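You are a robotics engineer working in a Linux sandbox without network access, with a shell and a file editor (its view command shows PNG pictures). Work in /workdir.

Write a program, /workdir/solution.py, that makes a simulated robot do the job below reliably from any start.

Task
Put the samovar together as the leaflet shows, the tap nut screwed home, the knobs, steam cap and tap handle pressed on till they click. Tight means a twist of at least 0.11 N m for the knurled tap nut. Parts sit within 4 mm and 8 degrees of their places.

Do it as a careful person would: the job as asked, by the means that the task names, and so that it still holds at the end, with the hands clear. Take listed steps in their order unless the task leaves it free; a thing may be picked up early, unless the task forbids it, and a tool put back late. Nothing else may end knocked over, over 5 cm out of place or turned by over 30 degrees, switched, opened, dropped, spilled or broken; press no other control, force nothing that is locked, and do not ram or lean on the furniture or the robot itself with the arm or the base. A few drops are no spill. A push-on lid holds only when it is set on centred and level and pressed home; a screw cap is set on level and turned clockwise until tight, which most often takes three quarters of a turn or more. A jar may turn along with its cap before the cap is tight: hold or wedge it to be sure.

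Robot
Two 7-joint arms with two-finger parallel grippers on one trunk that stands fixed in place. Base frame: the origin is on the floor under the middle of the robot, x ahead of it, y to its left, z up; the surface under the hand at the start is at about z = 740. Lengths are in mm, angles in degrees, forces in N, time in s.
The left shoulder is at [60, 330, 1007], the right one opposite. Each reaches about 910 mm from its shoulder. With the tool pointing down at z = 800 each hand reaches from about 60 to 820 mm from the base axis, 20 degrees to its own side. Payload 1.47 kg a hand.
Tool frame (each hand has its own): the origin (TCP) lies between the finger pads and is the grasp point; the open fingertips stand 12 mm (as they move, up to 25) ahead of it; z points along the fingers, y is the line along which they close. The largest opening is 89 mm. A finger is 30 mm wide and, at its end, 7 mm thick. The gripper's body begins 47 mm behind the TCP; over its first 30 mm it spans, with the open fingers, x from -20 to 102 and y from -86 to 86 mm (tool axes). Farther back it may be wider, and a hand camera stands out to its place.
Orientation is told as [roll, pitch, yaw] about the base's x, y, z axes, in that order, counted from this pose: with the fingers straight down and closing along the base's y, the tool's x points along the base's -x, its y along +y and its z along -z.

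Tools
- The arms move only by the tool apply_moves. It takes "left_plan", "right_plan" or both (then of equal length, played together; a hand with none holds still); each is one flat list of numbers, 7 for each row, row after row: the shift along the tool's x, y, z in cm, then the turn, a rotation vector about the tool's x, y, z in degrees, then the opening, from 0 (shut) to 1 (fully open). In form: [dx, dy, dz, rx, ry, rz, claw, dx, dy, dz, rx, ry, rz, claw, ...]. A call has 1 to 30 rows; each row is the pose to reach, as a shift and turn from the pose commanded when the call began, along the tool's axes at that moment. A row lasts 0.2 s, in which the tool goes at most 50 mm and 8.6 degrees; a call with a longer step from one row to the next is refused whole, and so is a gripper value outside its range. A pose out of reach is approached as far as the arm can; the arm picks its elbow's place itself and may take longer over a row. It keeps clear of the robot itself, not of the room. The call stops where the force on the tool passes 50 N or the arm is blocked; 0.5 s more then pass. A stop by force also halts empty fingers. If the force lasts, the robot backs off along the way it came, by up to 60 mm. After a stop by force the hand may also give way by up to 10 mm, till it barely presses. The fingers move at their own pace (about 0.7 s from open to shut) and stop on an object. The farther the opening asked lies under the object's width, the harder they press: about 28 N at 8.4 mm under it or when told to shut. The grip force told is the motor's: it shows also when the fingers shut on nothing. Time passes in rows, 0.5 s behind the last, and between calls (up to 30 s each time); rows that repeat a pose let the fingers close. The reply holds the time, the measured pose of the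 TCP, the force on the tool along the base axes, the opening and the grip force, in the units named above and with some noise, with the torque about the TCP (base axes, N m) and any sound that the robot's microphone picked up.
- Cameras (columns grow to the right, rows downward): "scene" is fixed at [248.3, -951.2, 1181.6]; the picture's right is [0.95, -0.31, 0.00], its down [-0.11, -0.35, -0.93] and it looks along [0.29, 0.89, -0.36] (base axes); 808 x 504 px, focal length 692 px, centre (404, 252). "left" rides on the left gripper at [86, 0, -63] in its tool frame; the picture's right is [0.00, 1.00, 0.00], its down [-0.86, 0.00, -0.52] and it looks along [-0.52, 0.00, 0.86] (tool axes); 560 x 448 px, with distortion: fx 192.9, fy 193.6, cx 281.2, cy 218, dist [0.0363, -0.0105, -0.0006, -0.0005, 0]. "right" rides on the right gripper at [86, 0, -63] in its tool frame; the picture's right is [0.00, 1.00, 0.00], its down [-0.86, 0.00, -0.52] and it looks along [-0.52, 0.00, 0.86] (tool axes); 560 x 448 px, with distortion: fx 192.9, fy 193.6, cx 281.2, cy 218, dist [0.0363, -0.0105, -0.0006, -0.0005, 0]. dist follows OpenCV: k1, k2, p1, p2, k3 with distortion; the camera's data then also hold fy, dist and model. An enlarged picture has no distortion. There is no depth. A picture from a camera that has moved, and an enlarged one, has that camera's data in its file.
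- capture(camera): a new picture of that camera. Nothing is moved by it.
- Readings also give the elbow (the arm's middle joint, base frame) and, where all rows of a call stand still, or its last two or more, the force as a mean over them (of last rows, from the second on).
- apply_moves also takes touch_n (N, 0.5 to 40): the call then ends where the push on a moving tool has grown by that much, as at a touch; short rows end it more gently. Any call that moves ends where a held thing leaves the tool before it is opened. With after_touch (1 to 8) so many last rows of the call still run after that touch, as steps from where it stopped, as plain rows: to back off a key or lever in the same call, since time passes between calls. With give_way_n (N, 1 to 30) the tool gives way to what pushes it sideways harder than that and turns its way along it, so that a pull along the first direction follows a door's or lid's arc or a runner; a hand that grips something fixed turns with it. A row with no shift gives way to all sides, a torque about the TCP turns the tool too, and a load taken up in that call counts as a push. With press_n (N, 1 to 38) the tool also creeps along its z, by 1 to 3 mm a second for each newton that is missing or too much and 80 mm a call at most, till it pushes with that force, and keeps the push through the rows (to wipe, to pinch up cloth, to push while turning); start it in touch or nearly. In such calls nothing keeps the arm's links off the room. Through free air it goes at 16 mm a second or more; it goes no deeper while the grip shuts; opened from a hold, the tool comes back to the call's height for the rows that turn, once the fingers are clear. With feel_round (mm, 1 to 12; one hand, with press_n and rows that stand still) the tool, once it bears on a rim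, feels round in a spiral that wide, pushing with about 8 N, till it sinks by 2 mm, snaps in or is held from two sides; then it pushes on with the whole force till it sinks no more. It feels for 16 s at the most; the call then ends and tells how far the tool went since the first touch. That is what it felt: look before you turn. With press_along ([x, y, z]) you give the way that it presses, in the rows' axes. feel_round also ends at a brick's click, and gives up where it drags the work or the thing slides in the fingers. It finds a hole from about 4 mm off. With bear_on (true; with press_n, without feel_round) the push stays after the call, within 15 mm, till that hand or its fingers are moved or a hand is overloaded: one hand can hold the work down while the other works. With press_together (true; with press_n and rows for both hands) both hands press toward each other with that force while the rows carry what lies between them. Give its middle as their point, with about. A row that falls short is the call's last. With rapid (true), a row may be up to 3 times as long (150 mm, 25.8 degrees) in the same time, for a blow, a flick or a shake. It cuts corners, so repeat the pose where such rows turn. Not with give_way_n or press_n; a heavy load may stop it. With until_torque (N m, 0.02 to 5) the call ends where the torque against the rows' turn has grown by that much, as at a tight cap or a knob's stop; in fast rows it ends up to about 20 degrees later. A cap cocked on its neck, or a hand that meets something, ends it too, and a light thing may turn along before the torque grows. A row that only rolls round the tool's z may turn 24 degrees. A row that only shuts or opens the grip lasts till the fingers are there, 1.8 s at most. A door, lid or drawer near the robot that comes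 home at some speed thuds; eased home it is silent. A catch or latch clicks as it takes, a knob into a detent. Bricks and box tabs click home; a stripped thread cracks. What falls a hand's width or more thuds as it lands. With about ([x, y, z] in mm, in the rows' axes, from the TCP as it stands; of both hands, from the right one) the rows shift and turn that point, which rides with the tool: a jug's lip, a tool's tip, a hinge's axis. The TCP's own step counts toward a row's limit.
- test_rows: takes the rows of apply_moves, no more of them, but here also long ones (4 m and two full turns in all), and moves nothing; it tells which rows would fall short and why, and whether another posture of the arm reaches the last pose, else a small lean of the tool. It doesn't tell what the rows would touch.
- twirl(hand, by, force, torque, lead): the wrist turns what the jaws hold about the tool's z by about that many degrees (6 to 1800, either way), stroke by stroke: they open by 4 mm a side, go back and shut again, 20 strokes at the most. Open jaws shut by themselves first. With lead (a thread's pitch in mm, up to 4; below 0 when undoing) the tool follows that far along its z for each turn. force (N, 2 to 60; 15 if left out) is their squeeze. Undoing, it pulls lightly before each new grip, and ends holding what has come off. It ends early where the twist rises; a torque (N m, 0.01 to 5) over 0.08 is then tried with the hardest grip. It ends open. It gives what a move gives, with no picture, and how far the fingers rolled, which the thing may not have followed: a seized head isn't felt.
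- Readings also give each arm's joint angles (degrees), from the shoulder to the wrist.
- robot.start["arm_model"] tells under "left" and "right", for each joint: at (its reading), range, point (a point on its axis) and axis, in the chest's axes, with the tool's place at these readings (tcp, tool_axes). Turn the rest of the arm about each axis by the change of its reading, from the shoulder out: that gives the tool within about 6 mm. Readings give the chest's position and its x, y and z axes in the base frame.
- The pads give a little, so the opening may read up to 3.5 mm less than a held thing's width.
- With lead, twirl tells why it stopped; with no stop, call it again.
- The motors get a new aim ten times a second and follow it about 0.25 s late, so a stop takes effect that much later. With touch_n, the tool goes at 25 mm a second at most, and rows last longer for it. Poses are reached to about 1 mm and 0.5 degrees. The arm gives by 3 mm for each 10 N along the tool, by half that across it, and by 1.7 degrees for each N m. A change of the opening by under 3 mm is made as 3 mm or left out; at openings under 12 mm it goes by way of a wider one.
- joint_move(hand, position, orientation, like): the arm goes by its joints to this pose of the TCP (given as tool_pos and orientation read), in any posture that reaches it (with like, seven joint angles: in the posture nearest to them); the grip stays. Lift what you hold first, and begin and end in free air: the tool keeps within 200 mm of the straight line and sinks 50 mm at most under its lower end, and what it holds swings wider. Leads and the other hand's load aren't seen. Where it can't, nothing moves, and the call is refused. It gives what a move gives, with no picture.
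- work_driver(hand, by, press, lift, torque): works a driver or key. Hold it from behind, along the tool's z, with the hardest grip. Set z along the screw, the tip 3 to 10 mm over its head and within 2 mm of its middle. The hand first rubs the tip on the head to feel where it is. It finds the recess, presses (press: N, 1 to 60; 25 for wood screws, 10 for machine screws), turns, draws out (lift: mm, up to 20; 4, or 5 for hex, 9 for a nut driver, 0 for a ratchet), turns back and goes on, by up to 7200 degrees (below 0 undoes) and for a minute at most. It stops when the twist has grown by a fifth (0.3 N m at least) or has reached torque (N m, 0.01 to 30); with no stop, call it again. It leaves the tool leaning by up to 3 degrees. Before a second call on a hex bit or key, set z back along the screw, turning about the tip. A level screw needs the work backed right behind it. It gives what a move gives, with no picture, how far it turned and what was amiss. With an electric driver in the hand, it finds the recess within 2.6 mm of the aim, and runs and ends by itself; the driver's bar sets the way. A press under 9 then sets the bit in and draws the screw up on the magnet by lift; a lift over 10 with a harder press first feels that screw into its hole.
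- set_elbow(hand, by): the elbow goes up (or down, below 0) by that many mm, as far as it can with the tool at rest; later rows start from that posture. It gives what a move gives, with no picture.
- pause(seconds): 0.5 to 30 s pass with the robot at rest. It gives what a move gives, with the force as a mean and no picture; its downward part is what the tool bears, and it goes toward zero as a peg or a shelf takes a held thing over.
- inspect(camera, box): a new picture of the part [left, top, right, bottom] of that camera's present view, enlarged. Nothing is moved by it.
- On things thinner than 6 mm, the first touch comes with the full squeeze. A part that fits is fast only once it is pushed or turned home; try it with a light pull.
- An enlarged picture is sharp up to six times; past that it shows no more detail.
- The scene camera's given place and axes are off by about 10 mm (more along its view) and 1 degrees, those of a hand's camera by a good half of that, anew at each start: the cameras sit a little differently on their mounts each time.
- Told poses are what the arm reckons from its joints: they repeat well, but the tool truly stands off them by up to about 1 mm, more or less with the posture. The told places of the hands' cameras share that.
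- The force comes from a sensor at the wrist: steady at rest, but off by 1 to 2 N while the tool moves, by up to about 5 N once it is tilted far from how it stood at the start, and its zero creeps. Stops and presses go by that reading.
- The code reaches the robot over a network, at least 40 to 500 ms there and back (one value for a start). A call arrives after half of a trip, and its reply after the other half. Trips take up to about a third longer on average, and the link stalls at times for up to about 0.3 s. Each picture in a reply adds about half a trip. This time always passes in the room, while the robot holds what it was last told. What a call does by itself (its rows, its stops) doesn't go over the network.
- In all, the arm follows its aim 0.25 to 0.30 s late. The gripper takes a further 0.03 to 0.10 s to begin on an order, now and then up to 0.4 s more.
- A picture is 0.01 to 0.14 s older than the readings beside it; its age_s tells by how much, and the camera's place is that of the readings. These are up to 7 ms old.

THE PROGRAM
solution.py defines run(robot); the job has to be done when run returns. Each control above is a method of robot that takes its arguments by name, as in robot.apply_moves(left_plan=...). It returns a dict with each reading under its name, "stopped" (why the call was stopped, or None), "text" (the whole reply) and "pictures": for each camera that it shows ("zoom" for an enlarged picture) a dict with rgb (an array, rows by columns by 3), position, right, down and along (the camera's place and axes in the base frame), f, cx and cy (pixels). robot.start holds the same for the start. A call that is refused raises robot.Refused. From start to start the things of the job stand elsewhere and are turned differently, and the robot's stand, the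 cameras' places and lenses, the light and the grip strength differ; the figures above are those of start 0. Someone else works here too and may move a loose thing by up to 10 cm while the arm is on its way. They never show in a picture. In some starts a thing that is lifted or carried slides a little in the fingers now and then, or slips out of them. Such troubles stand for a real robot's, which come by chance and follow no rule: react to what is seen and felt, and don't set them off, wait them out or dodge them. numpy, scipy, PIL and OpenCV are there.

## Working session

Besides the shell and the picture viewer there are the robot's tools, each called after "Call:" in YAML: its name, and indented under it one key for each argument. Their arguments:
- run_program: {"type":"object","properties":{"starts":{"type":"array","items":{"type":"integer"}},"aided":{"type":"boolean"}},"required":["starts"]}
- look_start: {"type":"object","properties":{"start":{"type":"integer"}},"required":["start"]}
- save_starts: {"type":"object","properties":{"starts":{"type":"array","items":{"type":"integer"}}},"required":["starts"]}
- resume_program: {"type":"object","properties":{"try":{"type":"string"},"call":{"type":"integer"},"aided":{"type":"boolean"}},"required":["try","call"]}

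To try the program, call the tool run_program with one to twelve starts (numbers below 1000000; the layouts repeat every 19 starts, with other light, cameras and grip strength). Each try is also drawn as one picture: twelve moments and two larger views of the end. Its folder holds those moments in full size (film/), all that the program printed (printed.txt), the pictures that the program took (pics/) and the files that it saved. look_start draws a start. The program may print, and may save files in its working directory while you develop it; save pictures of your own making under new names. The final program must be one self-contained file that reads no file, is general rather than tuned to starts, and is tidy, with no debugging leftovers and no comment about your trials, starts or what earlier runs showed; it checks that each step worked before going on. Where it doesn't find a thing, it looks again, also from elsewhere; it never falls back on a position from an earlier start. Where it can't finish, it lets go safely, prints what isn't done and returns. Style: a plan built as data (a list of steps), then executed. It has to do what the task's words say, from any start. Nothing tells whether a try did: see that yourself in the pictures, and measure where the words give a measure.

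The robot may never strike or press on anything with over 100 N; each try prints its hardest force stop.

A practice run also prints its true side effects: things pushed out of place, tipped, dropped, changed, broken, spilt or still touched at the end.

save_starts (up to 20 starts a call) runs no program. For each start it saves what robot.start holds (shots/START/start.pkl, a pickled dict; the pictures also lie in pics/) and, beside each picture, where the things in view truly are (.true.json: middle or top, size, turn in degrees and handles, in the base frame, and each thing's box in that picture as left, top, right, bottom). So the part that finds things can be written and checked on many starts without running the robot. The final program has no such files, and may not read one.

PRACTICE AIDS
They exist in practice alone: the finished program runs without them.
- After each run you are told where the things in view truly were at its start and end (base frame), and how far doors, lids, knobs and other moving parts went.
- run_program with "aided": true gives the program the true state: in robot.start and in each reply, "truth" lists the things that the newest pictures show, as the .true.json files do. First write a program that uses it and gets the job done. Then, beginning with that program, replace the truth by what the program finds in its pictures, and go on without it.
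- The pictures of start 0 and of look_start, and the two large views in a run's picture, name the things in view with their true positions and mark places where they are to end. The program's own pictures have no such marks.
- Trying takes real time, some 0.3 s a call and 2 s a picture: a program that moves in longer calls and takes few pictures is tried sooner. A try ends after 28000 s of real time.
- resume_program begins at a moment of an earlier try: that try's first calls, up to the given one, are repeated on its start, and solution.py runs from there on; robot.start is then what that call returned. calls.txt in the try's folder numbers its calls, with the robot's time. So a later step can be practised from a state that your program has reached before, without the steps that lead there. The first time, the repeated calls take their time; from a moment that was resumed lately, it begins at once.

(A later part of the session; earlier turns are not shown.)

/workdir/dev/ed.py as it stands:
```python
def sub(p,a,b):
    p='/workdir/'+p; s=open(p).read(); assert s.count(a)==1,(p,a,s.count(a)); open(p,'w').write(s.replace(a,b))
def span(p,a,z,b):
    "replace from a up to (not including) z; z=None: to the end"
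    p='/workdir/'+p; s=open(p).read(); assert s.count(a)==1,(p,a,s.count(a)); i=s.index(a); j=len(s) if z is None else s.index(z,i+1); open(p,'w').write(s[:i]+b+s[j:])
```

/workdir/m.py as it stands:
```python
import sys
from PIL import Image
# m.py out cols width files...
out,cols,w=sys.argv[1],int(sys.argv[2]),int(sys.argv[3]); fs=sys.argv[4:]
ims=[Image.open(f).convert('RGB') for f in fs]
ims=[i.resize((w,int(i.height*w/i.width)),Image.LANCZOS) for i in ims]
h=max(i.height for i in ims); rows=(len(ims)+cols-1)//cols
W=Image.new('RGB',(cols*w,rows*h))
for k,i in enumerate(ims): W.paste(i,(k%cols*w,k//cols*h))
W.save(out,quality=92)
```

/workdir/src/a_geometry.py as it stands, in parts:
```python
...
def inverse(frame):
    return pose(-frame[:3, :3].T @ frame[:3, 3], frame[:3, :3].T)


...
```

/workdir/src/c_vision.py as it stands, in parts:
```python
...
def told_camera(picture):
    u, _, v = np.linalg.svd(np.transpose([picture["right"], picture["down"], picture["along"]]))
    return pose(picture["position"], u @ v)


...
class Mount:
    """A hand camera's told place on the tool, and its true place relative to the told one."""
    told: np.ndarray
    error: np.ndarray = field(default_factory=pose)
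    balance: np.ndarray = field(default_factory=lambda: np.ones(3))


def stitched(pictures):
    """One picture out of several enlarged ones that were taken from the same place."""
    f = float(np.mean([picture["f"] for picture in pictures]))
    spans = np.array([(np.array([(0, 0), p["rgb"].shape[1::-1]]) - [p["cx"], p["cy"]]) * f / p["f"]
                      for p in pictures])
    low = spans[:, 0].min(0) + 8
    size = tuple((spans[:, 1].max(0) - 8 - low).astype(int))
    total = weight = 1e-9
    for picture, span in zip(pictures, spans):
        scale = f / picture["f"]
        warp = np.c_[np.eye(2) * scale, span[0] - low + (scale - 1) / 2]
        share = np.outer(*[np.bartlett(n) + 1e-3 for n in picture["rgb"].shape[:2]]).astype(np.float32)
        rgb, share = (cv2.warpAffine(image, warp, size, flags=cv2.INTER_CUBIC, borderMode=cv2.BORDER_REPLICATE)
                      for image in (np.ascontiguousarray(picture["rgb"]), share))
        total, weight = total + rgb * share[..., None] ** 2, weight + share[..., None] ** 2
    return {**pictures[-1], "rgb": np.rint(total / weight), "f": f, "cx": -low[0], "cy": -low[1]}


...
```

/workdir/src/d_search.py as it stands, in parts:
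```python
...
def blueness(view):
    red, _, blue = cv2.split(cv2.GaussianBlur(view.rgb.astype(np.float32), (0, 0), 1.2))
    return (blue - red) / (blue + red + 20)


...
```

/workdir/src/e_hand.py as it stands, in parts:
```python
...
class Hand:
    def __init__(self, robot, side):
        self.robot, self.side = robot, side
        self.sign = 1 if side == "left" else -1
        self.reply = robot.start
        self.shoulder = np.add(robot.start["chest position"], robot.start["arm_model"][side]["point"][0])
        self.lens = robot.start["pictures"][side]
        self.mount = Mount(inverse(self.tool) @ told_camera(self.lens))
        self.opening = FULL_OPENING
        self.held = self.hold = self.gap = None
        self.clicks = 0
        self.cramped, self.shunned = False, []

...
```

Call:
run_program:
  starts: [38,39,40,41,42,46,47,48,52,55]
  aided: true

```text
start 38: the program ran to its end; ended at 1835 s after 1061 calls; force stops 0; side effects: none; picture: runs/015_start38/film.png
truly, at the start (base frame, mm): samovar body middle [562.0, 38.0, 815.0], turned 178.0 degrees; copper drip bowl middle [542.0, -230.0, 757.0], turned -90.0 degrees; tap cone middle [509.0, -292.0, 767.0], turned 15.0 degrees; wooden handle grip middle [401.0, -180.0, 755.0], turned -120.0 degrees; wooden handle grip middle [415.0, -235.0, 754.0], turned -90.0 degrees; copper fire tube middle [557.0, 254.0, 814.0], turned -29.0 degrees; charcoal basket middle [635.0, -355.0, 782.0], turned 36.0 degrees; samovar lid middle [447.0, 395.0, 759.0], turned -91.0 degrees; samovar crown middle [406.0, 245.0, 765.0], turned -117.0 degrees; china teapot middle [623.0, 400.0, 779.0], turned 7.0 degrees; tea strainer middle [629.0, -274.0, 766.0], turned -177.0 degrees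; china teapot lid middle [395.0, -329.0, 759.0], turned 94.0 degrees; knurled tap nut middle [477.0, -230.0, 750.0], turned -115.0 degrees; tap handle middle [483.0, -336.0, 751.0], turned 119.0 degrees; black lid knob middle [336.0, -327.0, 751.0], turned 75.0 degrees; black lid knob middle [427.0, -397.0, 755.0], turned 29.0 degrees
truly, at the end (base frame, mm): samovar body middle [561.0, 37.0, 815.0], turned 180.0 degrees; copper drip bowl middle [563.0, 125.0, 760.0], turned -62.0 degrees; tap cone middle [562.0, 101.0, 829.0], turned 49.0 degrees; wooden handle grip middle [665.0, -16.0, 870.0], turned 179.0 degrees; wooden handle grip middle [457.0, -15.0, 870.0], turned 0.0 degrees; copper fire tube middle [560.0, -17.0, 862.0], turned -48.0 degrees; charcoal basket middle [561.0, -16.0, 908.0], turned 69.0 degrees; samovar lid middle [559.0, -17.0, 899.0], turned -158.0 degrees; samovar crown middle [406.0, 245.0, 765.0], turned -117.0 degrees; china teapot middle [623.0, 400.0, 779.0], turned 7.0 degrees; tea strainer middle [642.0, -281.0, 766.0], turned -178.0 degrees; china teapot lid middle [405.0, -333.0, 759.0], turned 98.0 degrees; knurled tap nut middle [562.0, 101.0, 826.0], turned -79.0 degrees; tap handle middle [562.0, 101.0, 863.0], turned -179.0 degrees; black lid knob middle [607.0, 2.0, 908.0], turned 131.0 degrees; black lid knob middle [482.0, 28.0, 750.0], turned 48.0 degrees
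Trouble: the grip does not sit in its place
Trouble: the basket is no longer where it was
Trouble: the steam cap does not sit in its place
Trouble: the steam cap does not go into its place
Trouble: the samovar's body is not to be seen
Trouble: the samovar's body is not to be seen
Trouble: the samovar's body is not to be seen
Trouble: the samovar's body is not to be seen
Trouble: the samovar's body is not to be seen
Trouble: the samovar's body is not to be seen
Trouble: the knob is no longer where it was
Trouble: the samovar's body is not to be seen
Trouble: the samovar's body is not to be seen
Trouble: the knob has not clicked
Trouble: the knob has not clicked
Trouble: the knob has not clicked
Trouble: the knob has not clicked
Trouble: the knob has not clicked
Trouble: the knob has not clicked
Trouble: the knob has not clicked
Trouble: the knob has not clicked
Trouble: the knob has not clicked
Trouble: the knob has not clicked
Trouble: the knob has not clicked
Trouble: the knob has not clicked
Given up: the knob has not clicked.  Not done: knob, crown, teapot, strainer, teapot lid.

start 39: the program ran to its end; ended at 1182 s after 591 calls; force stops 0; side effects: none; picture: runs/015_start39/film.png
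truly, at the start (base frame, mm): samovar body middle [380.0, -29.0, 815.0], turned -98.0 degrees; copper drip bowl middle [442.0, -280.0, 757.0], turned -90.0 degrees; tap cone middle [346.0, -335.0, 767.0], turned -47.0 degrees; wooden handle grip middle [245.0, -462.0, 749.0], turned 171.0 degrees; wooden handle grip middle [425.0, -350.0, 753.0], turned 85.0 degrees; copper fire tube middle [529.0, 204.0, 814.0], turned -87.0 degrees; charcoal basket middle [487.0, -213.0, 782.0], turned 88.0 degrees; samovar lid middle [365.0, 336.0, 759.0], turned -87.0 degrees; samovar crown middle [401.0, 203.0, 765.0], turned 137.0 degrees; china teapot middle [512.0, 333.0, 779.0], turned -87.0 degrees; tea strainer middle [505.0, -320.0, 766.0], turned -90.0 degrees; china teapot lid middle [516.0, -392.0, 759.0], turned 79.0 degrees; knurled tap nut middle [338.0, -407.0, 750.0], turned -149.0 degrees; tap handle middle [410.0, -423.0, 751.0], turned -11.0 degrees; black lid knob middle [250.0, -278.0, 751.0], turned -16.0 degrees; black lid knob middle [306.0, -329.0, 755.0], turned -53.0 degrees
truly, at the end (base frame, mm): samovar body middle [374.0, -30.0, 815.0], turned -102.0 degrees; copper drip bowl middle [285.0, -12.0, 759.0], turned -56.0 degrees; tap cone middle [310.0, -16.0, 829.0], turned 1.0 degrees; wooden handle grip middle [407.0, -143.0, 870.0], turned -101.0 degrees; wooden handle grip middle [446.0, 61.0, 870.0], turned 79.0 degrees; copper fire tube middle [426.0, -40.0, 862.0], turned -116.0 degrees; charcoal basket middle [427.0, -40.0, 908.0], turned 110.0 degrees; samovar lid middle [427.0, -40.0, 899.0], turned -99.0 degrees; samovar crown middle [427.0, -41.0, 941.0], turned 111.0 degrees; china teapot middle [427.0, -41.0, 987.0], turned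 -101.0 degrees; tea strainer middle [428.0, -40.0, 1008.0], turned -45.0 degrees; china teapot lid middle [429.0, -39.0, 1039.0], turned 133.0 degrees; knurled tap nut middle [310.0, -16.0, 826.0], turned -79.0 degrees; tap handle middle [310.0, -16.0, 863.0], turned 78.0 degrees; black lid knob middle [435.0, 11.0, 908.0], turned -9.0 degrees; black lid knob middle [418.0, -91.0, 908.0], turned -71.0 degrees
Trouble: the fingers missed the grip
Trouble: the fingers missed the grip
Trouble: the fingers missed the grip
Trouble: the grip does not sit in its place
Trouble: the grip does not sit in its place
The samovar is put together.

start 40: the program ran to its end; ended at 782 s after 446 calls; force stops 0; side effects: none; picture: runs/015_start40/film.png
truly, at the start (base frame, mm): samovar body middle [437.0, 95.0, 815.0], turned -98.0 degrees; copper drip bowl middle [492.0, -180.0, 757.0], turned -90.0 degrees; tap cone middle [384.0, -251.0, 767.0], turned -170.0 degrees; wooden handle grip middle [264.0, -162.0, 749.0], turned 24.0 degrees; wooden handle grip middle [365.0, -185.0, 754.0], turned -90.0 degrees; copper fire tube middle [569.0, 302.0, 814.0], turned -89.0 degrees; charcoal basket middle [516.0, -116.0, 782.0], turned -157.0 degrees; samovar lid middle [410.0, 440.0, 759.0], turned -89.0 degrees; samovar crown middle [448.0, 300.0, 765.0], turned 7.0 degrees; china teapot middle [557.0, 431.0, 779.0], turned -89.0 degrees; tea strainer middle [555.0, -220.0, 766.0], turned -90.0 degrees; china teapot lid middle [527.0, -310.0, 759.0], turned 150.0 degrees; knurled tap nut middle [353.0, -326.0, 750.0], turned 34.0 degrees; tap handle middle [420.0, -355.0, 752.0], turned 24.0 degrees; black lid knob middle [417.0, -136.0, 755.0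], turned 156.0 degrees; black lid knob middle [417.0, -241.0, 755.0], turned -19.0 degrees
truly, at the end (base frame, mm): samovar body middle [437.0, 94.0, 815.0], turned -98.0 degrees; copper drip bowl middle [348.0, 107.0, 759.0], turned -66.0 degrees; tap cone middle [373.0, 103.0, 829.0], turned -138.0 degrees; wooden handle grip middle [475.0, -16.0, 870.0], turned 82.0 degrees; wooden handle grip middle [506.0, 190.0, 870.0], turned -98.0 degrees; copper fire tube middle [491.0, 86.0, 862.0], turned -114.0 degrees; charcoal basket middle [491.0, 86.0, 908.0], turned -146.0 degrees; samovar lid middle [491.0, 87.0, 899.0], turned -99.0 degrees; samovar crown middle [491.0, 87.0, 941.0], turned -19.0 degrees; china teapot middle [491.0, 87.0, 987.0], turned -100.0 degrees; tea strainer middle [490.0, 88.0, 1008.0], turned -53.0 degrees; china teapot lid middle [490.0, 87.0, 1039.0], turned -172.0 degrees; knurled tap nut middle [373.0, 102.0, 826.0], turned 84.0 degrees; tap handle middle [373.0, 103.0, 863.0], turned 82.0 degrees; black lid knob middle [500.0, 138.0, 908.0], turned -157.0 degrees; black lid knob middle [483.0, 36.0, 908.0], turned 3.0 degrees
Trouble: the grip does not sit in its place
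The samovar is put together.

start 41: the program ran to its end; ended at 971 s after 466 calls; force stops 0; side effects: none; picture: runs/015_start41/film.png
truly, at the start (base frame, mm): samovar body middle [509.0, 28.0, 815.0], turned -95.0 degrees; copper drip bowl middle [538.0, -295.0, 757.0], turned -172.0 degrees; tap cone middle [570.0, -356.0, 767.0], turned 132.0 degrees; wooden handle grip middle [418.0, -183.0, 754.0], turned -89.0 degrees; wooden handle grip middle [419.0, -282.0, 753.0], turned -96.0 degrees; copper fire tube middle [556.0, 232.0, 814.0], turned 52.0 degrees; charcoal basket middle [608.0, -184.0, 782.0], turned -89.0 degrees; samovar lid middle [461.0, 395.0, 759.0], turned -93.0 degrees; samovar crown middle [457.0, 238.0, 765.0], turned 81.0 degrees; china teapot middle [623.0, 413.0, 779.0], turned 177.0 degrees; tea strainer middle [610.0, -269.0, 766.0], turned -89.0 degrees; china teapot lid middle [629.0, -386.0, 759.0], turned 5.0 degrees; knurled tap nut middle [434.0, -355.0, 750.0], turned -122.0 degrees; tap handle middle [450.0, -400.0, 751.0], turned -88.0 degrees; black lid knob middle [483.0, -181.0, 755.0], turned -89.0 degrees; black lid knob middle [502.0, -401.0, 755.0], turned 138.0 degrees
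truly, at the end (base frame, mm): samovar body middle [506.0, 24.0, 815.0], turned -93.0 degrees; copper drip bowl middle [416.0, 29.0, 759.0], turned -101.0 degrees; tap cone middle [441.0, 27.0, 829.0], turned 170.0 degrees; wooden handle grip middle [567.0, 126.0, 870.0], turned -93.0 degrees; wooden handle grip middle [555.0, -82.0, 870.0], turned -93.0 degrees; copper fire tube middle [559.0, 21.0, 862.0], turned 35.0 degrees; charcoal basket middle [560.0, 21.0, 908.0], turned -67.0 degrees; samovar lid middle [559.0, 20.0, 899.0], turned -96.0 degrees; samovar crown middle [559.0, 20.0, 941.0], turned 61.0 degrees; china teapot middle [560.0, 19.0, 987.0], turned -95.0 degrees; tea strainer middle [560.0, 20.0, 1008.0], turned -58.0 degrees; china teapot lid middle [560.0, 21.0, 1039.0], turned 39.0 degrees; knurled tap nut middle [441.0, 28.0, 826.0], turned -68.0 degrees; tap handle middle [441.0, 27.0, 863.0], turned 83.0 degrees; black lid knob middle [565.0, 72.0, 908.0], turned -75.0 degrees; black lid knob middle [554.0, -32.0, 908.0], turned -177.0 degrees
The samovar is put together.

start 42: the program ran to its end; ended at 110 s after 86 calls; force stops 0; side effects: none; picture: runs/015_start42/film.png
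truly, at the start (base frame, mm): samovar body middle [397.0, -98.0, 815.0], turned -91.0 degrees; copper drip bowl middle [435.0, -341.0, 757.0], turned 92.0 degrees; tap cone middle [429.0, -485.0, 767.0], turned -2.0 degrees; wooden handle grip middle [284.0, -403.0, 753.0], turned 6.0 degrees; wooden handle grip middle [284.0, -315.0, 753.0], turned 134.0 degrees; copper fire tube middle [462.0, 136.0, 814.0], turned -22.0 degrees; charcoal basket middle [505.0, -285.0, 782.0], turned -90.0 degrees; samovar lid middle [369.0, 291.0, 759.0], turned -94.0 degrees; samovar crown middle [359.0, 156.0, 765.0], turned -94.0 degrees; china teapot middle [515.0, 270.0, 779.0], turned -94.0 degrees; tea strainer middle [525.0, -361.0, 766.0], turned -25.0 degrees; china teapot lid middle [505.0, -460.0, 759.0], turned -90.0 degrees; knurled tap nut middle [317.0, -496.0, 750.0], turned -33.0 degrees; tap handle middle [333.0, -420.0, 751.0], turned 114.0 degrees; black lid knob middle [380.0, -280.0, 755.0], turned -90.0 degrees; black lid knob middle [372.0, -347.0, 755.0], turned -17.0 degrees
truly, at the end (base frame, mm): samovar body middle [397.0, -98.0, 815.0], turned -91.0 degrees; copper drip bowl middle [435.0, -341.0, 757.0], turned 92.0 degrees; tap cone middle [429.0, -485.0, 767.0], turned -2.0 degrees; wooden handle grip middle [284.0, -403.0, 753.0], turned 6.0 degrees; wooden handle grip middle [284.0, -315.0, 753.0], turned 134.0 degrees; copper fire tube middle [462.0, 136.0, 814.0], turned -22.0 degrees; charcoal basket middle [505.0, -285.0, 782.0], turned -90.0 degrees; samovar lid middle [369.0, 291.0, 759.0], turned -94.0 degrees; samovar crown middle [359.0, 156.0, 765.0], turned -94.0 degrees; china teapot middle [515.0, 270.0, 779.0], turned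 -94.0 degrees; tea strainer middle [525.0, -361.0, 766.0], turned -25.0 degrees; china teapot lid middle [505.0, -460.0, 759.0], turned -90.0 degrees; knurled tap nut middle [317.0, -496.0, 750.0], turned -33.0 degrees; tap handle middle [333.0, -420.0, 751.0], turned 114.0 degrees; black lid knob middle [380.0, -280.0, 755.0], turned -90.0 degrees; black lid knob middle [372.0, -347.0, 755.0], turned -17.0 degrees
Trouble: no tray is to be seen on the left
Trouble: no tray is to be seen on the left
Trouble: no tray is to be seen on the left
Trouble: no tray is to be seen on the left
Trouble: no tray is to be seen on the left
Trouble: no tray is to be seen on the left
Trouble: no tray is to be seen on the left
Trouble: no tray is to be seen on the left
Trouble: no tray is to be seen on the left
Trouble: no tray is to be seen on the left
Trouble: no tray is to be seen on the left
Trouble: no tray is to be seen on the left
Given up: no tray is to be seen on the left.  Not done: drip bowl, tap cone, tap nut, tap handle, grip, grip, fire tube, basket, lid, steam cap, knob, knob, crown, teapot, strainer, teapot lid.

start 46: the program ran to its end; ended at 868 s after 456 calls; force stops 0; side effects: none; picture: runs/015_start46/film.png
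truly, at the start (base frame, mm): samovar body middle [523.0, -5.0, 815.0], turned 93.0 degrees; copper drip bowl middle [592.0, -280.0, 757.0], turned -90.0 degrees; tap cone middle [542.0, -454.0, 767.0], turned 75.0 degrees; wooden handle grip middle [465.0, -230.0, 754.0], turned -90.0 degrees; wooden handle grip middle [464.0, -314.0, 753.0], turned 36.0 degrees; copper fire tube middle [612.0, 195.0, 814.0], turned -123.0 degrees; charcoal basket middle [655.0, -235.0, 782.0], turned -90.0 degrees; samovar lid middle [497.0, 335.0, 759.0], turned -93.0 degrees; samovar crown middle [468.0, 184.0, 765.0], turned -55.0 degrees; china teapot middle [643.0, 316.0, 779.0], turned -93.0 degrees; tea strainer middle [451.0, -403.0, 766.0], turned -74.0 degrees; china teapot lid middle [655.0, -410.0, 759.0], turned -90.0 degrees; knurled tap nut middle [580.0, -341.0, 750.0], turned -3.0 degrees; tap handle middle [583.0, -446.0, 751.0], turned -89.0 degrees; black lid knob middle [399.0, -317.0, 751.0], turned -79.0 degrees; black lid knob middle [535.0, -322.0, 755.0], turned -133.0 degrees
truly, at the end (base frame, mm): samovar body middle [524.0, -9.0, 815.0], turned 91.0 degrees; copper drip bowl middle [613.0, -7.0, 759.0], turned -75.0 degrees; tap cone middle [588.0, -8.0, 829.0], turned 117.0 degrees; wooden handle grip middle [473.0, -113.0, 870.0], turned -89.0 degrees; wooden handle grip middle [467.0, 95.0, 870.0], turned 91.0 degrees; copper fire tube middle [471.0, -10.0, 862.0], turned -154.0 degrees; charcoal basket middle [472.0, -10.0, 908.0], turned -57.0 degrees; samovar lid middle [470.0, -11.0, 899.0], turned 93.0 degrees; samovar crown middle [470.0, -11.0, 941.0], turned -68.0 degrees; china teapot middle [471.0, -11.0, 987.0], turned 93.0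 degrees; tea strainer middle [471.0, -12.0, 1008.0], turned -31.0 degrees; china teapot lid middle [470.0, -12.0, 1039.0], turned -43.0 degrees; knurled tap nut middle [589.0, -8.0, 826.0], turned 26.0 degrees; tap handle middle [588.0, -8.0, 863.0], turned 93.0 degrees; black lid knob middle [472.0, -63.0, 908.0], turned -60.0 degrees; black lid knob middle [468.0, 41.0, 908.0], turned -93.0 degrees
The samovar is put together.

start 47: the program ran to its end; ended at 1801 s after 1047 calls; force stops 1, the hardest at 50 N; side effects: none; picture: runs/015_start47/film.png
truly, at the start (base frame, mm): samovar body middle [447.0, 79.0, 815.0], turned -168.0 degrees; copper drip bowl middle [492.0, -180.0, 757.0], turned -90.0 degrees; tap cone middle [441.0, -223.0, 767.0], turned -172.0 degrees; wooden handle grip middle [365.0, -130.0, 754.0], turned -90.0 degrees; wooden handle grip middle [482.0, -325.0, 753.0], turned 160.0 degrees; copper fire tube middle [349.0, 285.0, 814.0], turned 150.0 degrees; charcoal basket middle [585.0, -136.0, 782.0], turned 152.0 degrees; samovar lid middle [398.0, 440.0, 759.0], turned -90.0 degrees; samovar crown middle [457.0, 298.0, 765.0], turned 75.0 degrees; china teapot middle [568.0, 477.0, 779.0], turned 155.0 degrees; tea strainer middle [574.0, -231.0, 766.0], turned -33.0 degrees; china teapot lid middle [580.0, -332.0, 759.0], turned -139.0 degrees; knurled tap nut middle [486.0, -260.0, 750.0], turned -128.0 degrees; tap handle middle [366.0, -350.0, 751.0], turned -94.0 degrees; black lid knob middle [430.0, -130.0, 755.0], turned -90.0 degrees; black lid knob middle [412.0, -285.0, 755.0], turned 44.0 degrees
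truly, at the end (base frame, mm): samovar body middle [444.0, 81.0, 815.0], turned -167.0 degrees; copper drip bowl middle [426.0, 169.0, 759.0], turned -62.0 degrees; tap cone middle [430.0, 144.0, 829.0], turned -153.0 degrees; wooden handle grip middle [556.0, 54.0, 870.0], turned 13.0 degrees; wooden handle grip middle [354.0, 9.0, 870.0], turned -167.0 degrees; copper fire tube middle [457.0, 44.0, 865.0], turned 91.0 degrees; charcoal basket middle [457.0, 55.0, 909.0], turned 129.0 degrees; samovar lid middle [457.0, 54.0, 906.0], turned 127.0 degrees; samovar crown middle [457.0, 298.0, 765.0], turned 75.0 degrees; china teapot middle [568.0, 477.0, 779.0], turned 155.0 degrees; tea strainer middle [575.0, -230.0, 766.0], turned -34.0 degrees; china teapot lid middle [580.0, -331.0, 759.0], turned -140.0 degrees; knurled tap nut middle [430.0, 144.0, 826.0], turned -81.0 degrees; tap handle middle [430.0, 144.0, 863.0], turned 12.0 degrees; black lid knob middle [432.0, -128.0, 755.0], turned -90.0 degrees; black lid knob middle [412.0, -283.0, 755.0], turned 44.0 degrees
Trouble: the steam cap does not sit in its place
Trouble: the left hand was stopped in row 2 (left hand): the force on the tool changed by as much as was asked; the commanded pose now lies on the row's line, as far along as the tool got
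Trouble: the right hand fell short of its aim
Trouble: no hand can take the steam cap to its place
Trouble: the steam cap is not to be seen
Trouble: the steam cap is not to be seen
Trouble: the steam cap is not to be seen
Trouble: the steam cap is not to be seen
Trouble: the steam cap is not to be seen
Trouble: the steam cap is not to be seen
Trouble: the steam cap is not to be seen
Trouble: the steam cap is not to be seen
Given up: the steam cap is not to be seen.  Not done: steam cap, knob, knob, crown, teapot, strainer, teapot lid.

start 48: the program ran to its end; ended at 1103 s after 521 calls; force stops 0; side effects: none; picture: runs/015_start48/film.png
truly, at the start (base frame, mm): samovar body middle [572.0, 53.0, 815.0], turned -90.0 degrees; copper drip bowl middle [492.0, -230.0, 757.0], turned -90.0 degrees; tap cone middle [397.0, -287.0, 767.0], turned 3.0 degrees; wooden handle grip middle [350.0, -211.0, 753.0], turned 150.0 degrees; wooden handle grip middle [355.0, -341.0, 753.0], turned -64.0 degrees; copper fire tube middle [510.0, 249.0, 814.0], turned -19.0 degrees; charcoal basket middle [555.0, -185.0, 782.0], turned -90.0 degrees; samovar lid middle [416.0, 427.0, 759.0], turned 85.0 degrees; samovar crown middle [350.0, 280.0, 765.0], turned -74.0 degrees; china teapot middle [550.0, 388.0, 779.0], turned -94.0 degrees; tea strainer middle [555.0, -270.0, 766.0], turned -90.0 degrees; china teapot lid middle [555.0, -360.0, 759.0], turned -90.0 degrees; knurled tap nut middle [345.0, -395.0, 750.0], turned -65.0 degrees; tap handle middle [428.0, -319.0, 751.0], turned -73.0 degrees; black lid knob middle [430.0, -180.0, 755.0], turned -90.0 degrees; black lid knob middle [474.0, -326.0, 755.0], turned -148.0 degrees
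truly, at the end (base frame, mm): samovar body middle [571.0, 56.0, 815.0], turned -91.0 degrees; copper drip bowl middle [482.0, 58.0, 759.0], turned -46.0 degrees; tap cone middle [506.0, 57.0, 829.0], turned 42.0 degrees; wooden handle grip middle [626.0, 158.0, 870.0], turned -90.0 degrees; wooden handle grip middle [625.0, -50.0, 870.0], turned -91.0 degrees; copper fire tube middle [625.0, 55.0, 862.0], turned -39.0 degrees; charcoal basket middle [625.0, 55.0, 908.0], turned -65.0 degrees; samovar lid middle [625.0, 56.0, 899.0], turned -89.0 degrees; samovar crown middle [625.0, 55.0, 941.0], turned -89.0 degrees; china teapot middle [625.0, 54.0, 987.0], turned -89.0 degrees; tea strainer middle [626.0, 55.0, 1008.0], turned -62.0 degrees; china teapot lid middle [626.0, 55.0, 1039.0], turned -119.0 degrees; knurled tap nut middle [506.0, 57.0, 826.0], turned 9.0 degrees; tap handle middle [506.0, 57.0, 863.0], turned -90.0 degrees; black lid knob middle [624.0, 108.0, 908.0], turned -53.0 degrees; black lid knob middle [625.0, 4.0, 908.0], turned -178.0 degrees
Trouble: the right hand fell short of its aim
Trouble: the right hand fell short of its aim
The samovar is put together.

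start 52: the program ran to its end; ended at 2394 s after 1136 calls; force stops 0; side effects: none; picture: runs/015_start52/film.png
truly, at the start (base frame, mm): samovar body middle [665.0, 65.0, 815.0], turned -91.0 degrees; copper drip bowl middle [642.0, -230.0, 757.0], turned -90.0 degrees; tap cone middle [574.0, -235.0, 767.0], turned 107.0 degrees; wooden handle grip middle [439.0, -358.0, 749.0], turned 10.0 degrees; wooden handle grip middle [515.0, -235.0, 754.0], turned -90.0 degrees; copper fire tube middle [694.0, 258.0, 814.0], turned -95.0 degrees; charcoal basket middle [738.0, -183.0, 782.0], turned 163.0 degrees; samovar lid middle [555.0, 428.0, 759.0], turned 174.0 degrees; samovar crown middle [584.0, 263.0, 765.0], turned -84.0 degrees; china teapot middle [692.0, 431.0, 779.0], turned 82.0 degrees; tea strainer middle [705.0, -270.0, 766.0], turned -90.0 degrees; china teapot lid middle [691.0, -389.0, 759.0], turned 22.0 degrees; knurled tap nut middle [570.0, -280.0, 750.0], turned 170.0 degrees; tap handle middle [651.0, -322.0, 751.0], turned -101.0 degrees; black lid knob middle [484.0, -322.0, 755.0], turned 94.0 degrees; black lid knob middle [616.0, -331.0, 755.0], turned -165.0 degrees
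truly, at the end (base frame, mm): samovar body middle [662.0, 66.0, 815.0], turned -92.0 degrees; copper drip bowl middle [572.0, 69.0, 759.0], turned -50.0 degrees; tap cone middle [597.0, 68.0, 829.0], turned 123.0 degrees; wooden handle grip middle [712.0, -40.0, 870.0], turned 89.0 degrees; wooden handle grip middle [718.0, 169.0, 870.0], turned -91.0 degrees; copper fire tube middle [715.0, 65.0, 862.0], turned -115.0 degrees; charcoal basket middle [716.0, 64.0, 908.0], turned -173.0 degrees; samovar lid middle [716.0, 65.0, 899.0], turned -95.0 degrees; samovar crown middle [716.0, 65.0, 941.0], turned -99.0 degrees; china teapot middle [717.0, 65.0, 987.0], turned -92.0 degrees; tea strainer middle [718.0, 66.0, 1008.0], turned -137.0 degrees; china teapot lid middle [718.0, 66.0, 1039.0], turned 61.0 degrees; knurled tap nut middle [598.0, 69.0, 826.0], turned -159.0 degrees; tap handle middle [597.0, 68.0, 863.0], turned -90.0 degrees; black lid knob middle [711.0, 13.0, 908.0], turned -85.0 degrees; black lid knob middle [721.0, 117.0, 908.0], turned 167.0 degrees
Trouble: the tap handle does not go into its place
Trouble: the grip is no longer where it was
Trouble: the knob does not go into its place
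Trouble: the strainer slipped out of the fingers
Trouble: the strainer slipped out of the fingers
Trouble: the right hand fell short of its aim
Trouble: the strainer is no longer where it was
Trouble: no hand can take the strainer to its place
Trouble: no hand can take the strainer to its place
Trouble: no hand can take the strainer to its place
Trouble: no hand can take the strainer to its place
The samovar is put together.

start 55: the program ran to its end; ended at 1419 s after 744 calls; force stops 0; side effects: none; picture: runs/015_start55/film.png
truly, at the start (base frame, mm): samovar body middle [513.0, 29.0, 815.0], turned -3.0 degrees; copper drip bowl middle [492.0, -230.0, 757.0], turned -90.0 degrees; tap cone middle [345.0, -319.0, 767.0], turned 12.0 degrees; wooden handle grip middle [365.0, -180.0, 754.0], turned -90.0 degrees; wooden handle grip middle [408.0, -235.0, 753.0], turned 105.0 degrees; copper fire tube middle [509.0, 277.0, 814.0], turned -86.0 degrees; charcoal basket middle [568.0, -205.0, 782.0], turned 114.0 degrees; samovar lid middle [396.0, 409.0, 759.0], turned -84.0 degrees; samovar crown middle [362.0, 259.0, 765.0], turned -163.0 degrees; china teapot middle [544.0, 395.0, 779.0], turned -85.0 degrees; tea strainer middle [555.0, -270.0, 766.0], turned -90.0 degrees; china teapot lid middle [555.0, -360.0, 759.0], turned -90.0 degrees; knurled tap nut middle [387.0, -369.0, 750.0], turned 85.0 degrees; tap handle middle [457.0, -381.0, 751.0], turned 43.0 degrees; black lid knob middle [327.0, -357.0, 755.0], turned -146.0 degrees; black lid knob middle [465.0, -314.0, 755.0], turned -83.0 degrees
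truly, at the end (base frame, mm): samovar body middle [515.0, 27.0, 815.0], turned -2.0 degrees; copper drip bowl middle [512.0, -63.0, 760.0], turned -41.0 degrees; tap cone middle [512.0, -38.0, 829.0], turned 41.0 degrees; wooden handle grip middle [413.0, 86.0, 870.0], turned 178.0 degrees; wooden handle grip middle [620.0, 74.0, 870.0], turned 178.0 degrees; copper fire tube middle [518.0, 80.0, 862.0], turned -102.0 degrees; charcoal basket middle [518.0, 80.0, 908.0], turned 143.0 degrees; samovar lid middle [373.0, 47.0, 755.0], turned -84.0 degrees; samovar crown middle [362.0, 259.0, 765.0], turned -163.0 degrees; china teapot middle [544.0, 395.0, 779.0], turned -85.0 degrees; tea strainer middle [555.0, -270.0, 766.0], turned -90.0 degrees; china teapot lid middle [555.0, -360.0, 759.0], turned -90.0 degrees; knurled tap nut middle [512.0, -38.0, 826.0], turned 111.0 degrees; tap handle middle [512.0, -38.0, 863.0], turned 177.0 degrees; black lid knob middle [327.0, -357.0, 755.0], turned -146.0 degrees; black lid knob middle [465.0, -314.0, 755.0], turned -83.0 degrees
Trouble: the lid slipped out of the fingers
Trouble: no hand can take the lid to its place
Trouble: no hand can take the lid to its place
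Trouble: the lid is no longer where it was
Trouble: no hand can take the lid to its place
Trouble: no hand can take the lid to its place
Trouble: no hand can take the lid to its place
Trouble: the lid is no longer where it was
Trouble: the lid is no longer where it was
Trouble: the lid is no longer where it was
Trouble: the lid is no longer where it was
Trouble: no hand can take the lid to its place
Given up: no hand can take the lid to its place.  Not done: lid, steam cap, knob, knob, crown, teapot, strainer, teapot lid.
```

```bash
cd /workdir; export OMP_NUM_THREADS=1
python3 dev/held.py $(cd runs; ls -d 015*) | cut -c1-600; ls runs/015_start42/pics | head -5; python3 m.py v/a.jpg 3 480 $(ls runs/015_start42/pics/*zoom*.png | head -3)
```

```text
015_start38 400 body [ 1.8 -3.2 17.8] tilt 0>0; 402 body [ 1.6  3.6 -0.3] tilt 0>0; 406 body [ -3.1  -0.3 -17.5] tilt 0>0; 409 body [ 0.5  0.1 17.4] tilt 0>0; 413 body [  1.4   0.9 -17.3] tilt 0>0; 416 body [-0.5  0.1 17. ] tilt 0>0; 420 body [ -1.7  -1.4 -17.2] tilt 0>0; 564 knob [ 1.6  0.6 -0.4] tilt 0>10; 597 knob [ 0.7 -0.4 -3.3] tilt 0>8; 635 knob [0.8 0.2 4.4] tilt 0>0; 698 knob [-0.1  0.6 -1.6] tilt 0>0
015_start39 
015_start40 
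015_start41 
015_start42 
015_start46 305 basket [-1.6 -0.6 -0.8] tilt 0>2
015_start47 
015_start48 381 knob [-1.8 -0.8  0.1] tilt 0>0
015_start52 739 strainer [ 0.1 -0.1 11.6] tilt 180>179; 1034 strainer [-7.1  0.9  4.2] tilt 180>84; 1072 strainer [ 2.9 -0.7  3. ] tilt 80>2
015_start55 216 grip [-0.1  0.1 -1.9] tilt 1>8; 279 lid [ 1.6 -0.   9.7] tilt 0>1
000_left.json
000_left.png
000_right.json
000_right.png
000_scene.json
```

View /workdir/v/a.jpg

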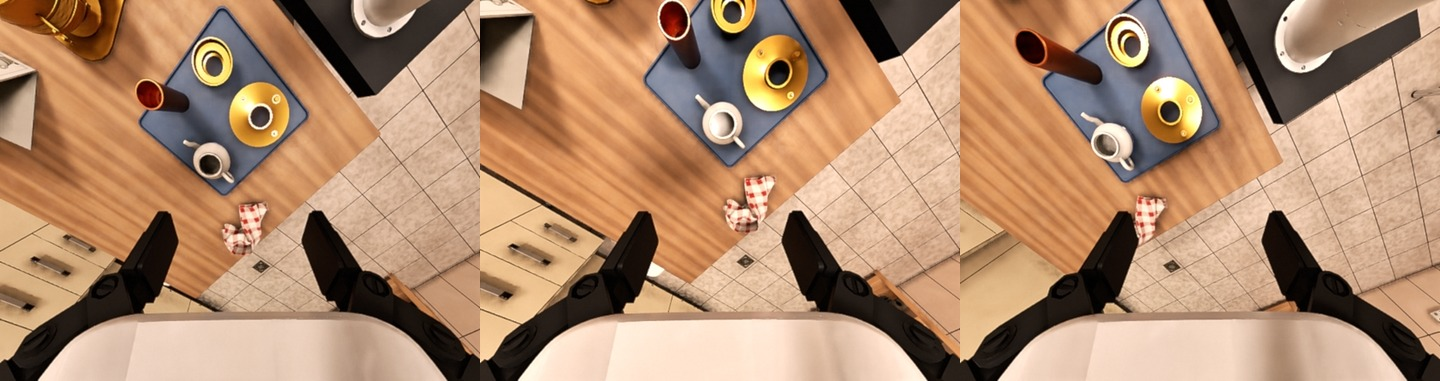

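```bash
cd /workdir; export OMP_NUM_THREADS=1; cat > /tmp/c.py <<'EOF'
import glob,cv2,numpy as np
R=[]
for f in sorted(glob.glob('shots/*/pics/*_left.png')+glob.glob('shots/*/pics/*_right.png')+glob.glob('runs/01[345]*/pics/000_[lr]*.png')):
    im=cv2.GaussianBlur(cv2.imread(f)[...,::-1].astype('f4'),(0,0),1.2); w=np.median(im[395:440,200:360].reshape(-1,3),0)
    def st(im):
        b=((im[...,2]-im[...,0])/(im[...,2]+im[...,0]+20))[:240]; top=np.percentile(b,98); t=b[b>top-.12]; return np.percentile(t,20),np.median(b[(b<top-.3)])
    R.append((*st(im),*st(im*w.mean()/w),*(w/w.mean()),w.mean(),f))
R.sort()
for r in R[:6]+R[-3:]: print(np.round(r[:-1],2),r[-1])
A=np.array([r[:-1] for r in R]); print(len(A),np.percentile(A,[0,5,50,95,100],axis=0).round(2))
EOF
python3 /tmp/c.py
```

```text
[ 7.0000e-02 -3.1000e-01  1.2000e-01 -2.6000e-01  1.0500e+00  1.0100e+00
  9.4000e-01  2.3665e+02] shots/5/pics/000_right.png
[ 1.0000e-01 -3.9000e-01  2.4000e-01 -2.6000e-01  1.1800e+00  9.8000e-01
  8.5000e-01  1.6774e+02] runs/015_start42/pics/000_left.png
[ 1.100e-01 -3.100e-01  2.500e-01 -1.800e-01  1.150e+00  1.010e+00
  8.400e-01  1.886e+02] runs/015_start55/pics/000_left.png
[ 1.1000e-01 -3.0000e-01  2.0000e-01 -2.2000e-01  1.1000e+00  9.9000e-01
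  9.0000e-01  2.0641e+02] shots/15/pics/000_right.png
[ 1.100e-01 -3.000e-01  1.900e-01 -2.200e-01  1.100e+00  9.900e-01
  9.100e-01  2.058e+02] shots/0/pics/000_right.png
[ 1.1000e-01 -2.9000e-01  1.9000e-01 -2.1000e-01  1.0900e+00  1.0000e+00
  9.1000e-01  1.7141e+02] runs/015_start39/pics/000_right.png
[ 2.5000e-01 -3.0000e-02  3.2000e-01 -1.0000e-01  1.0900e+00  9.9000e-01
  9.2000e-01  1.6366e+02] runs/015_start52/pics/000_left.png
[ 2.6000e-01 -1.1000e-01  2.3000e-01 -1.4000e-01  9.5000e-01  1.0300e+00
  1.0200e+00  2.4009e+02] shots/14/pics/000_right.png
[ 2.8000e-01 -1.0000e-02  2.8000e-01 -0.0000e+00  1.0000e+00  1.0000e+00
  9.9000e-01  1.9908e+02] runs/015_start52/pics/000_right.png
118 [[ 7.0000e-02 -3.9000e-01  1.2000e-01 -3.3000e-01  9.5000e-01  9.8000e-01
   8.0000e-01  1.4764e+02]
 [ 1.1000e-01 -3.0000e-01  1.7000e-01 -2.4000e-01  1.0000e+00  9.9000e-01
   8.3000e-01  1.5273e+02]
 [ 1.7000e-01 -2.5000e-01  2.3000e-01 -1.9000e-01  1.0700e+00  1.0100e+00
   9.2000e-01  1.9318e+02]
 [ 2.3000e-01 -1.8000e-01  3.1000e-01 -1.0000e-01  1.1400e+00  1.0400e+00
   9.9000e-01  2.3600e+02]
 [ 2.8000e-01 -1.0000e-02  3.3000e-01 -0.0000e+00  1.1800e+00  1.0500e+00
   1.0200e+00  2.5420e+02]]
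```

```bash
cd /workdir; export OMP_NUM_THREADS=1; cat > /tmp/e.py <<'EOF'
exec(open('/workdir/dev/ed.py').read())
sub('src/d_search.py','cv2.GaussianBlur(view.rgb.astype(np.float32), (0, 0), 1.2))','cv2.GaussianBlur(view.rgb * view.mount.balance, (0, 0), 1.2))')
span('src/c_vision.py','''    """A hand camera's told place''','def stitched','''    """A hand camera's told place on the tool, its colour balance, and its true place relative to the told one."""
    told: np.ndarray
    balance: np.ndarray
    error: np.ndarray = field(default_factory=pose)


''')
sub('src/e_hand.py','''        self.mount = Mount(inverse(self.tool) @ told_camera(self.lens))
''','''        white_housing = np.median(self.lens["rgb"][-50:-10, 200:360], axis=(0, 1))
        self.mount = Mount(inverse(self.tool) @ told_camera(self.lens), white_housing.mean() / white_housing)
''')
EOF
python3 /tmp/e.py; W=170 ./lg 015_start55 272 318 | head -44
```

```text
[272] l 3 t8.0 [396.8,408.8,805.3] [0.1,-0.2,-159.3] F [0.3,-0.3,-0.2] w 73.9 0.0 j7 1.7 
[273] see pick lid 0.71 [-0.54 -0.5 0.03 -0.01 0.04 -0.] at [396.22 408.93 744.03] lean 0.0 err (([0.23,-0.07,0.03]),0,-84.0)
[274] l 3 t8.0 [395.9,409.3,784.8] [0.1,-0.2,-159.3] F [0.4,-0.4,0.0] w 73.9 0.0 j7 5.3 
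[275] l 1 [395.6,409.0,784.7] [0.1,-0.2,-159.3] F [0.1,-0.6,0.1] Tz -0.04 w 51.6 27.6 j7 5.2 
[276] see pick lid 0.68 [-0.19 -0.17 0.03 -0. 0.01 -0.83] at [395.95 408.99 744.06] lean 0.0 err (([0.96,-0.01,0.06]),0,-84.0)
[277] l 2 [395.7,409.0,799.4] [0.1,-0.2,-159.3] F [0.3,-0.4,-2.5] w 51.6 27.8 j7 2.4 
[278] l 18 [424.4,58.9,994.4] [0.2,0.0,-77.7] F [0.5,-0.3,-2.3] w 50.8 26.5 j7 112.5 
[279] see see_base body 0.65 [1.8 0.26 0. -0. -0. 0.] at [518.69 79.81 740.] lean 0.0 err (([0.5 ,-1.09,0.]),0,-2.0)
[280] l 8 [471.5,69.1,994.9] [0.0,0.1,-77.2] F [0.0,-0.7,-0.1] w 0.0 17.9 j7 111.3 heard: thud|stopped in row 4 (left hand): the held thing left the tool; the commanded p
[280] !! trouble in place the lid slipped out of the fingers
[281] l 5 t10.0 [471.5,69.1,1014.8] [0.1,0.0,-77.2] F [0.3,-0.4,-0.1] w 0.0 17.4 j7 112.1 
[282] l 6 [465.4,41.0,973.6] [-0.1,10.2,-102.4] F [0.5,-0.3,-0.3] w 88.7 0.0 j7 95.4 
[283] l 3 t8.0 [465.3,41.9,958.9] [0.2,9.9,-102.4] F [0.6,-0.5,-0.1] w 88.7 0.1 j7 95.0 
[288] l 16 [447.6,83.9,939.9] [0.2,10.0,148.0] F [0.3,-0.4,-0.2] w 88.7 0.0 j7 -11.9 
[293] l 17 [493.9,86.2,982.0] [0.2,9.9,37.5] F [0.5,-0.5,-0.4] w 88.7 0.0 j7 -111.6 
[297] search lid [0.46 0.35 0.12 0.04] [515.99 77.72 739.93] lean 0 (([142.99,30.72,-0.07]),180,-84.0)
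[298] l 4 [546.9,103.8,964.5] [-0.3,9.9,41.0] F [0.2,-0.5,-0.4] w 88.7 0.0 j7 -108.2 
[299] l 3 t8.0 [546.1,103.9,927.4] [0.4,10.3,41.1] F [0.4,-0.5,-0.2] w 88.7 0.0 j7 -107.6 
[301] l 16 [481.3,97.1,959.6] [0.0,10.0,151.0] F [0.4,-0.5,-0.1] w 88.7 0.1 j7 -4.1 
[302] l 3 t8.0 [480.4,97.5,926.6] [0.0,10.0,150.9] F [0.4,-0.3,-0.1] w 88.7 0.1 j7 -2.1 
[304] l 16 [510.0,38.7,926.0] [0.2,10.0,-98.8] F [0.3,-0.5,0.0] w 88.7 0.1 j7 130.4 
[305] see study lid 0.0 [0. 0. 0. 0. 0. 0.] at [515.99 77.72 739.93] lean 0.0 err (([142.99,30.72,-0.07]),180,-84.0)
[305] search lid [0.82 0.77 0.35 0.18] [513.24 93.79 770.04] lean 180 (([140.24,46.79,0.04]),180,-84.0)
[306] l 4 [507.9,53.8,961.9] [-0.1,10.0,-97.5] F [0.5,-0.2,-0.1] w 88.7 0.1 j7 128.1 
[308] l 16 [477.2,112.6,959.7] [-0.1,10.2,152.7] F [0.5,-0.5,0.0] w 88.7 0.1 j7 -4.0 
[309] l 3 t8.0 [478.6,112.1,957.6] [-0.1,10.2,152.2] F [0.3,-0.6,-0.2] w 88.7 0.1 j7 -4.3 
[311] l 16 [542.9,120.5,960.3] [0.4,10.3,42.5] F [0.3,-0.3,-0.2] w 88.7 0.1 j7 -112.6 
[312] see study lid 0.0 [0. 0. 0. 0. 0. 0.] at [513.24 93.79 770.04] lean 180.0 err (([140.24,46.79,0.04]),180,-84.0)
[313] l 11 [470.6,359.2,1017.9] [-0.2,10.2,72.0] F [0.4,-0.4,-0.4] w 88.7 0.1 j7 -123.0 
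[318] l 16 [450.7,343.9,1017.5] [-0.2,9.9,-178.1] F [0.4,-0.5,-0.3] w 88.7 0.1 j7 -19.5 
```

```bash
cd /workdir; grep -n "state strainer" runs/015_start52/log.txt | cut -c1-60; W=150 ./lg 015_start52 690 1140 | grep -E "plan|!!|! |heard|set |see (study|follow)|left the" | sed -E 's/see (study|follow_slide) strainer ([0-9.]+) \[[^]]*\]/\1 \2/' | cut -c1-140 | head -36; W=130 ./lg 015_start52 734 744 see
```

```text
671:[645 1331s r1996] == state strainer
[697] study 0.27 at [545.28 -115.86 739.93] lean 0.5 err (([6.45,1.05,-5.57]),167,-90.0)
[703] study 0.62 at [538.75 -115.74 787.81] lean 179.5 err (([-0.28,1.06,-2.69]),167,-90.0)
[709] study 0.6 at [538.6 -115.7 788.27] lean 179.1 err (([-0.21,1.01,-2.22]),167,-90.0)
[709] plan strainer right cost 8.2 tilt 10>10 open 75 to [538.7 -47.65 785.4]
[719] follow_slide 0.51 at [535.54 -42.98 799.75] lean 167.5 err (([-0.82,-3.06,-2.22]),166,-85.0)
[728] study 0.59 at [541.03 -44.24 787.19] lean 173.4 err (([-1.4 ,-0.48,2.84]),180,-80.0)
[728] plan strainer left cost 2.3 tilt -0>-0 open 75 to [586.07 -26.69 787.74]
[739] follow_slide 0.46 at [580.8 -30.14 795.96] lean 178.1 err (([-3.55,-0.77,6.47]),179,130.0)
[739] ! slid strainer [2.44 -0.01 7.35 -0. -8.35 0.13]
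[749] study 0.76 at [583.86 -26.25 787.25] lean 175.5 err (([-0.28,1.22,1.82]),179,130.0)
[749] plan strainer left cost 2.5 tilt 0>0 open 75 to [560.9 -25.34 786.93]
[759] follow_slide 0.56 at [562.72 -27.73 798.68] lean 179.5 err (([1.89,-1.84,-0.82]),179,134.0)
[769] study 0.74 at [560.55 -24.04 784.77] lean 176.7 err (([-0.53,1.05,0.3]),180,134.0)
[769] plan strainer right cost 5.1 tilt -35>60 open 75 to [584.49 -61.68 761.03]
[778] r 16 [599.9,-70.8,805.4] [-0.4,61.0,150.6] F [0.4,-0.2,-0.1] w 0.0 21.9 j7 66.5 stopped in row 15 (right hand): the held thing left th
[778] !! trouble in place the strainer slipped out of the fingers
[802] !! trouble in place the right hand fell short of its aim
[804] plan strainer left cost 10.3 tilt 25>25 open 75 to [716.29 65.38 986.]
[809] !! trouble in place the strainer is no longer where it was
[833] study 0.33 at [660.02 -99.51 740.4] lean 0.1 err (([98.04,-72.56,-14.1]),180,134.0)
[839] study 0.77 at [665.62 -91.92 786.14] lean 179.5 err (([103.69,-64.75,-13.36]),180,134.0)
[845] study 0.78 at [666.03 -91.71 785.89] lean 179.6 err (([103.87,-64.66,-13.61]),180,134.0)
[845] plan strainer right cost 17.5 tilt 32>32 open 63 to [560.97 -48.95 785.19]
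[855] follow_slide 0.9 at [561.68 -50.34 797.97] lean 179.2 err (([0.48,-1.12,-1.53]),178,69.0)
[855] ! slid strainer [-0.84 -0.01 1.42 0.02 -0.53 0.01]
[865] study 0.83 at [562.11 -49.99 786.83] lean 179.9 err (([0.12,-1.04,1.33]),180,69.0)
[865] !! trouble in place no hand can take the strainer to its place
[888] study 0.3 at [570.25 -51.74 739.89] lean 14.4 err (([2.65,-2.79,-1.32]),180,69.0)
[894] study 0.82 at [562.24 -50.02 786.2] lean 179.7 err (([0.16,-0.94,0.7]),180,69.0)
[900] study 0.81 at [562.05 -49.98 785.95] lean 180.0 err (([0.05,-0.99,0.45]),180,69.0)
[900] !! trouble in place no hand can take the strainer to its place
[923] study 0.32 at [567.63 -48.59 740.65] lean 7.6 err (([2.68,0.09,-0.05]),180,69.0)
[929] study 0.82 at [562.06 -49.91 786.38] lean 179.8 err (([0.13,-0.92,0.88]),180,69.0)
[935] study 0.84 at [562.23 -49.94 786.7] lean 179.8 err (([0.16,-0.99,1.2]),180,69.0)
[935] !! trouble in place no hand can take the strainer to its place
[958] study 0.31 at [571.9 -49.35 738.68] lean 13.3 err (([4.72,-0.46,-2.42]),180,69.0)
[734] l 1 [547.1,-44.1,762.8] [-0.2,-0.4,175.1] F [0.2,0.6,0.7] w 51.3 28.0 j7 -3.7 
[736] l 2 [547.2,-43.8,777.5] [-0.2,-0.4,175.1] F [0.5,0.7,0.0] w 51.3 27.7 j7 -3.7 
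[737] l 22 [583.6,-28.5,781.5] [-1.0,0.2,24.8] F [0.4,0.9,0.0] w 43.2 27.3 j7 -155.3 
[738] l 3 t8.0 [583.1,-29.7,778.4] [-0.7,-0.2,25.3] F [0.8,0.5,0.2] w 43.2 27.7 j7 -154.5 
[739] ! slid strainer [2.44 -0.01 7.35 -0. -8.35 0.13]
[740] l 4 t2.5 [583.4,-29.7,773.9] [-0.7,-0.2,25.3] F [0.5,0.6,0.9] w 43.2 28.2 j7 -154.5 TOUCH3
[741] l 1 [583.2,-29.8,773.8] [-0.7,-0.2,25.3] F [0.6,0.6,0.7] w 54.3 0.1 j7 -154.5 
[742] l 3 [583.0,-29.0,804.1] [-0.7,-0.2,25.3] F [0.5,0.9,0.3] w 54.3 0.0 j7 -154.3 
[743] l 8 [618.9,-3.6,955.8] [-0.4,9.9,35.4] F [0.4,0.7,0.8] w 88.8 0.0 j7 -138.0 
```

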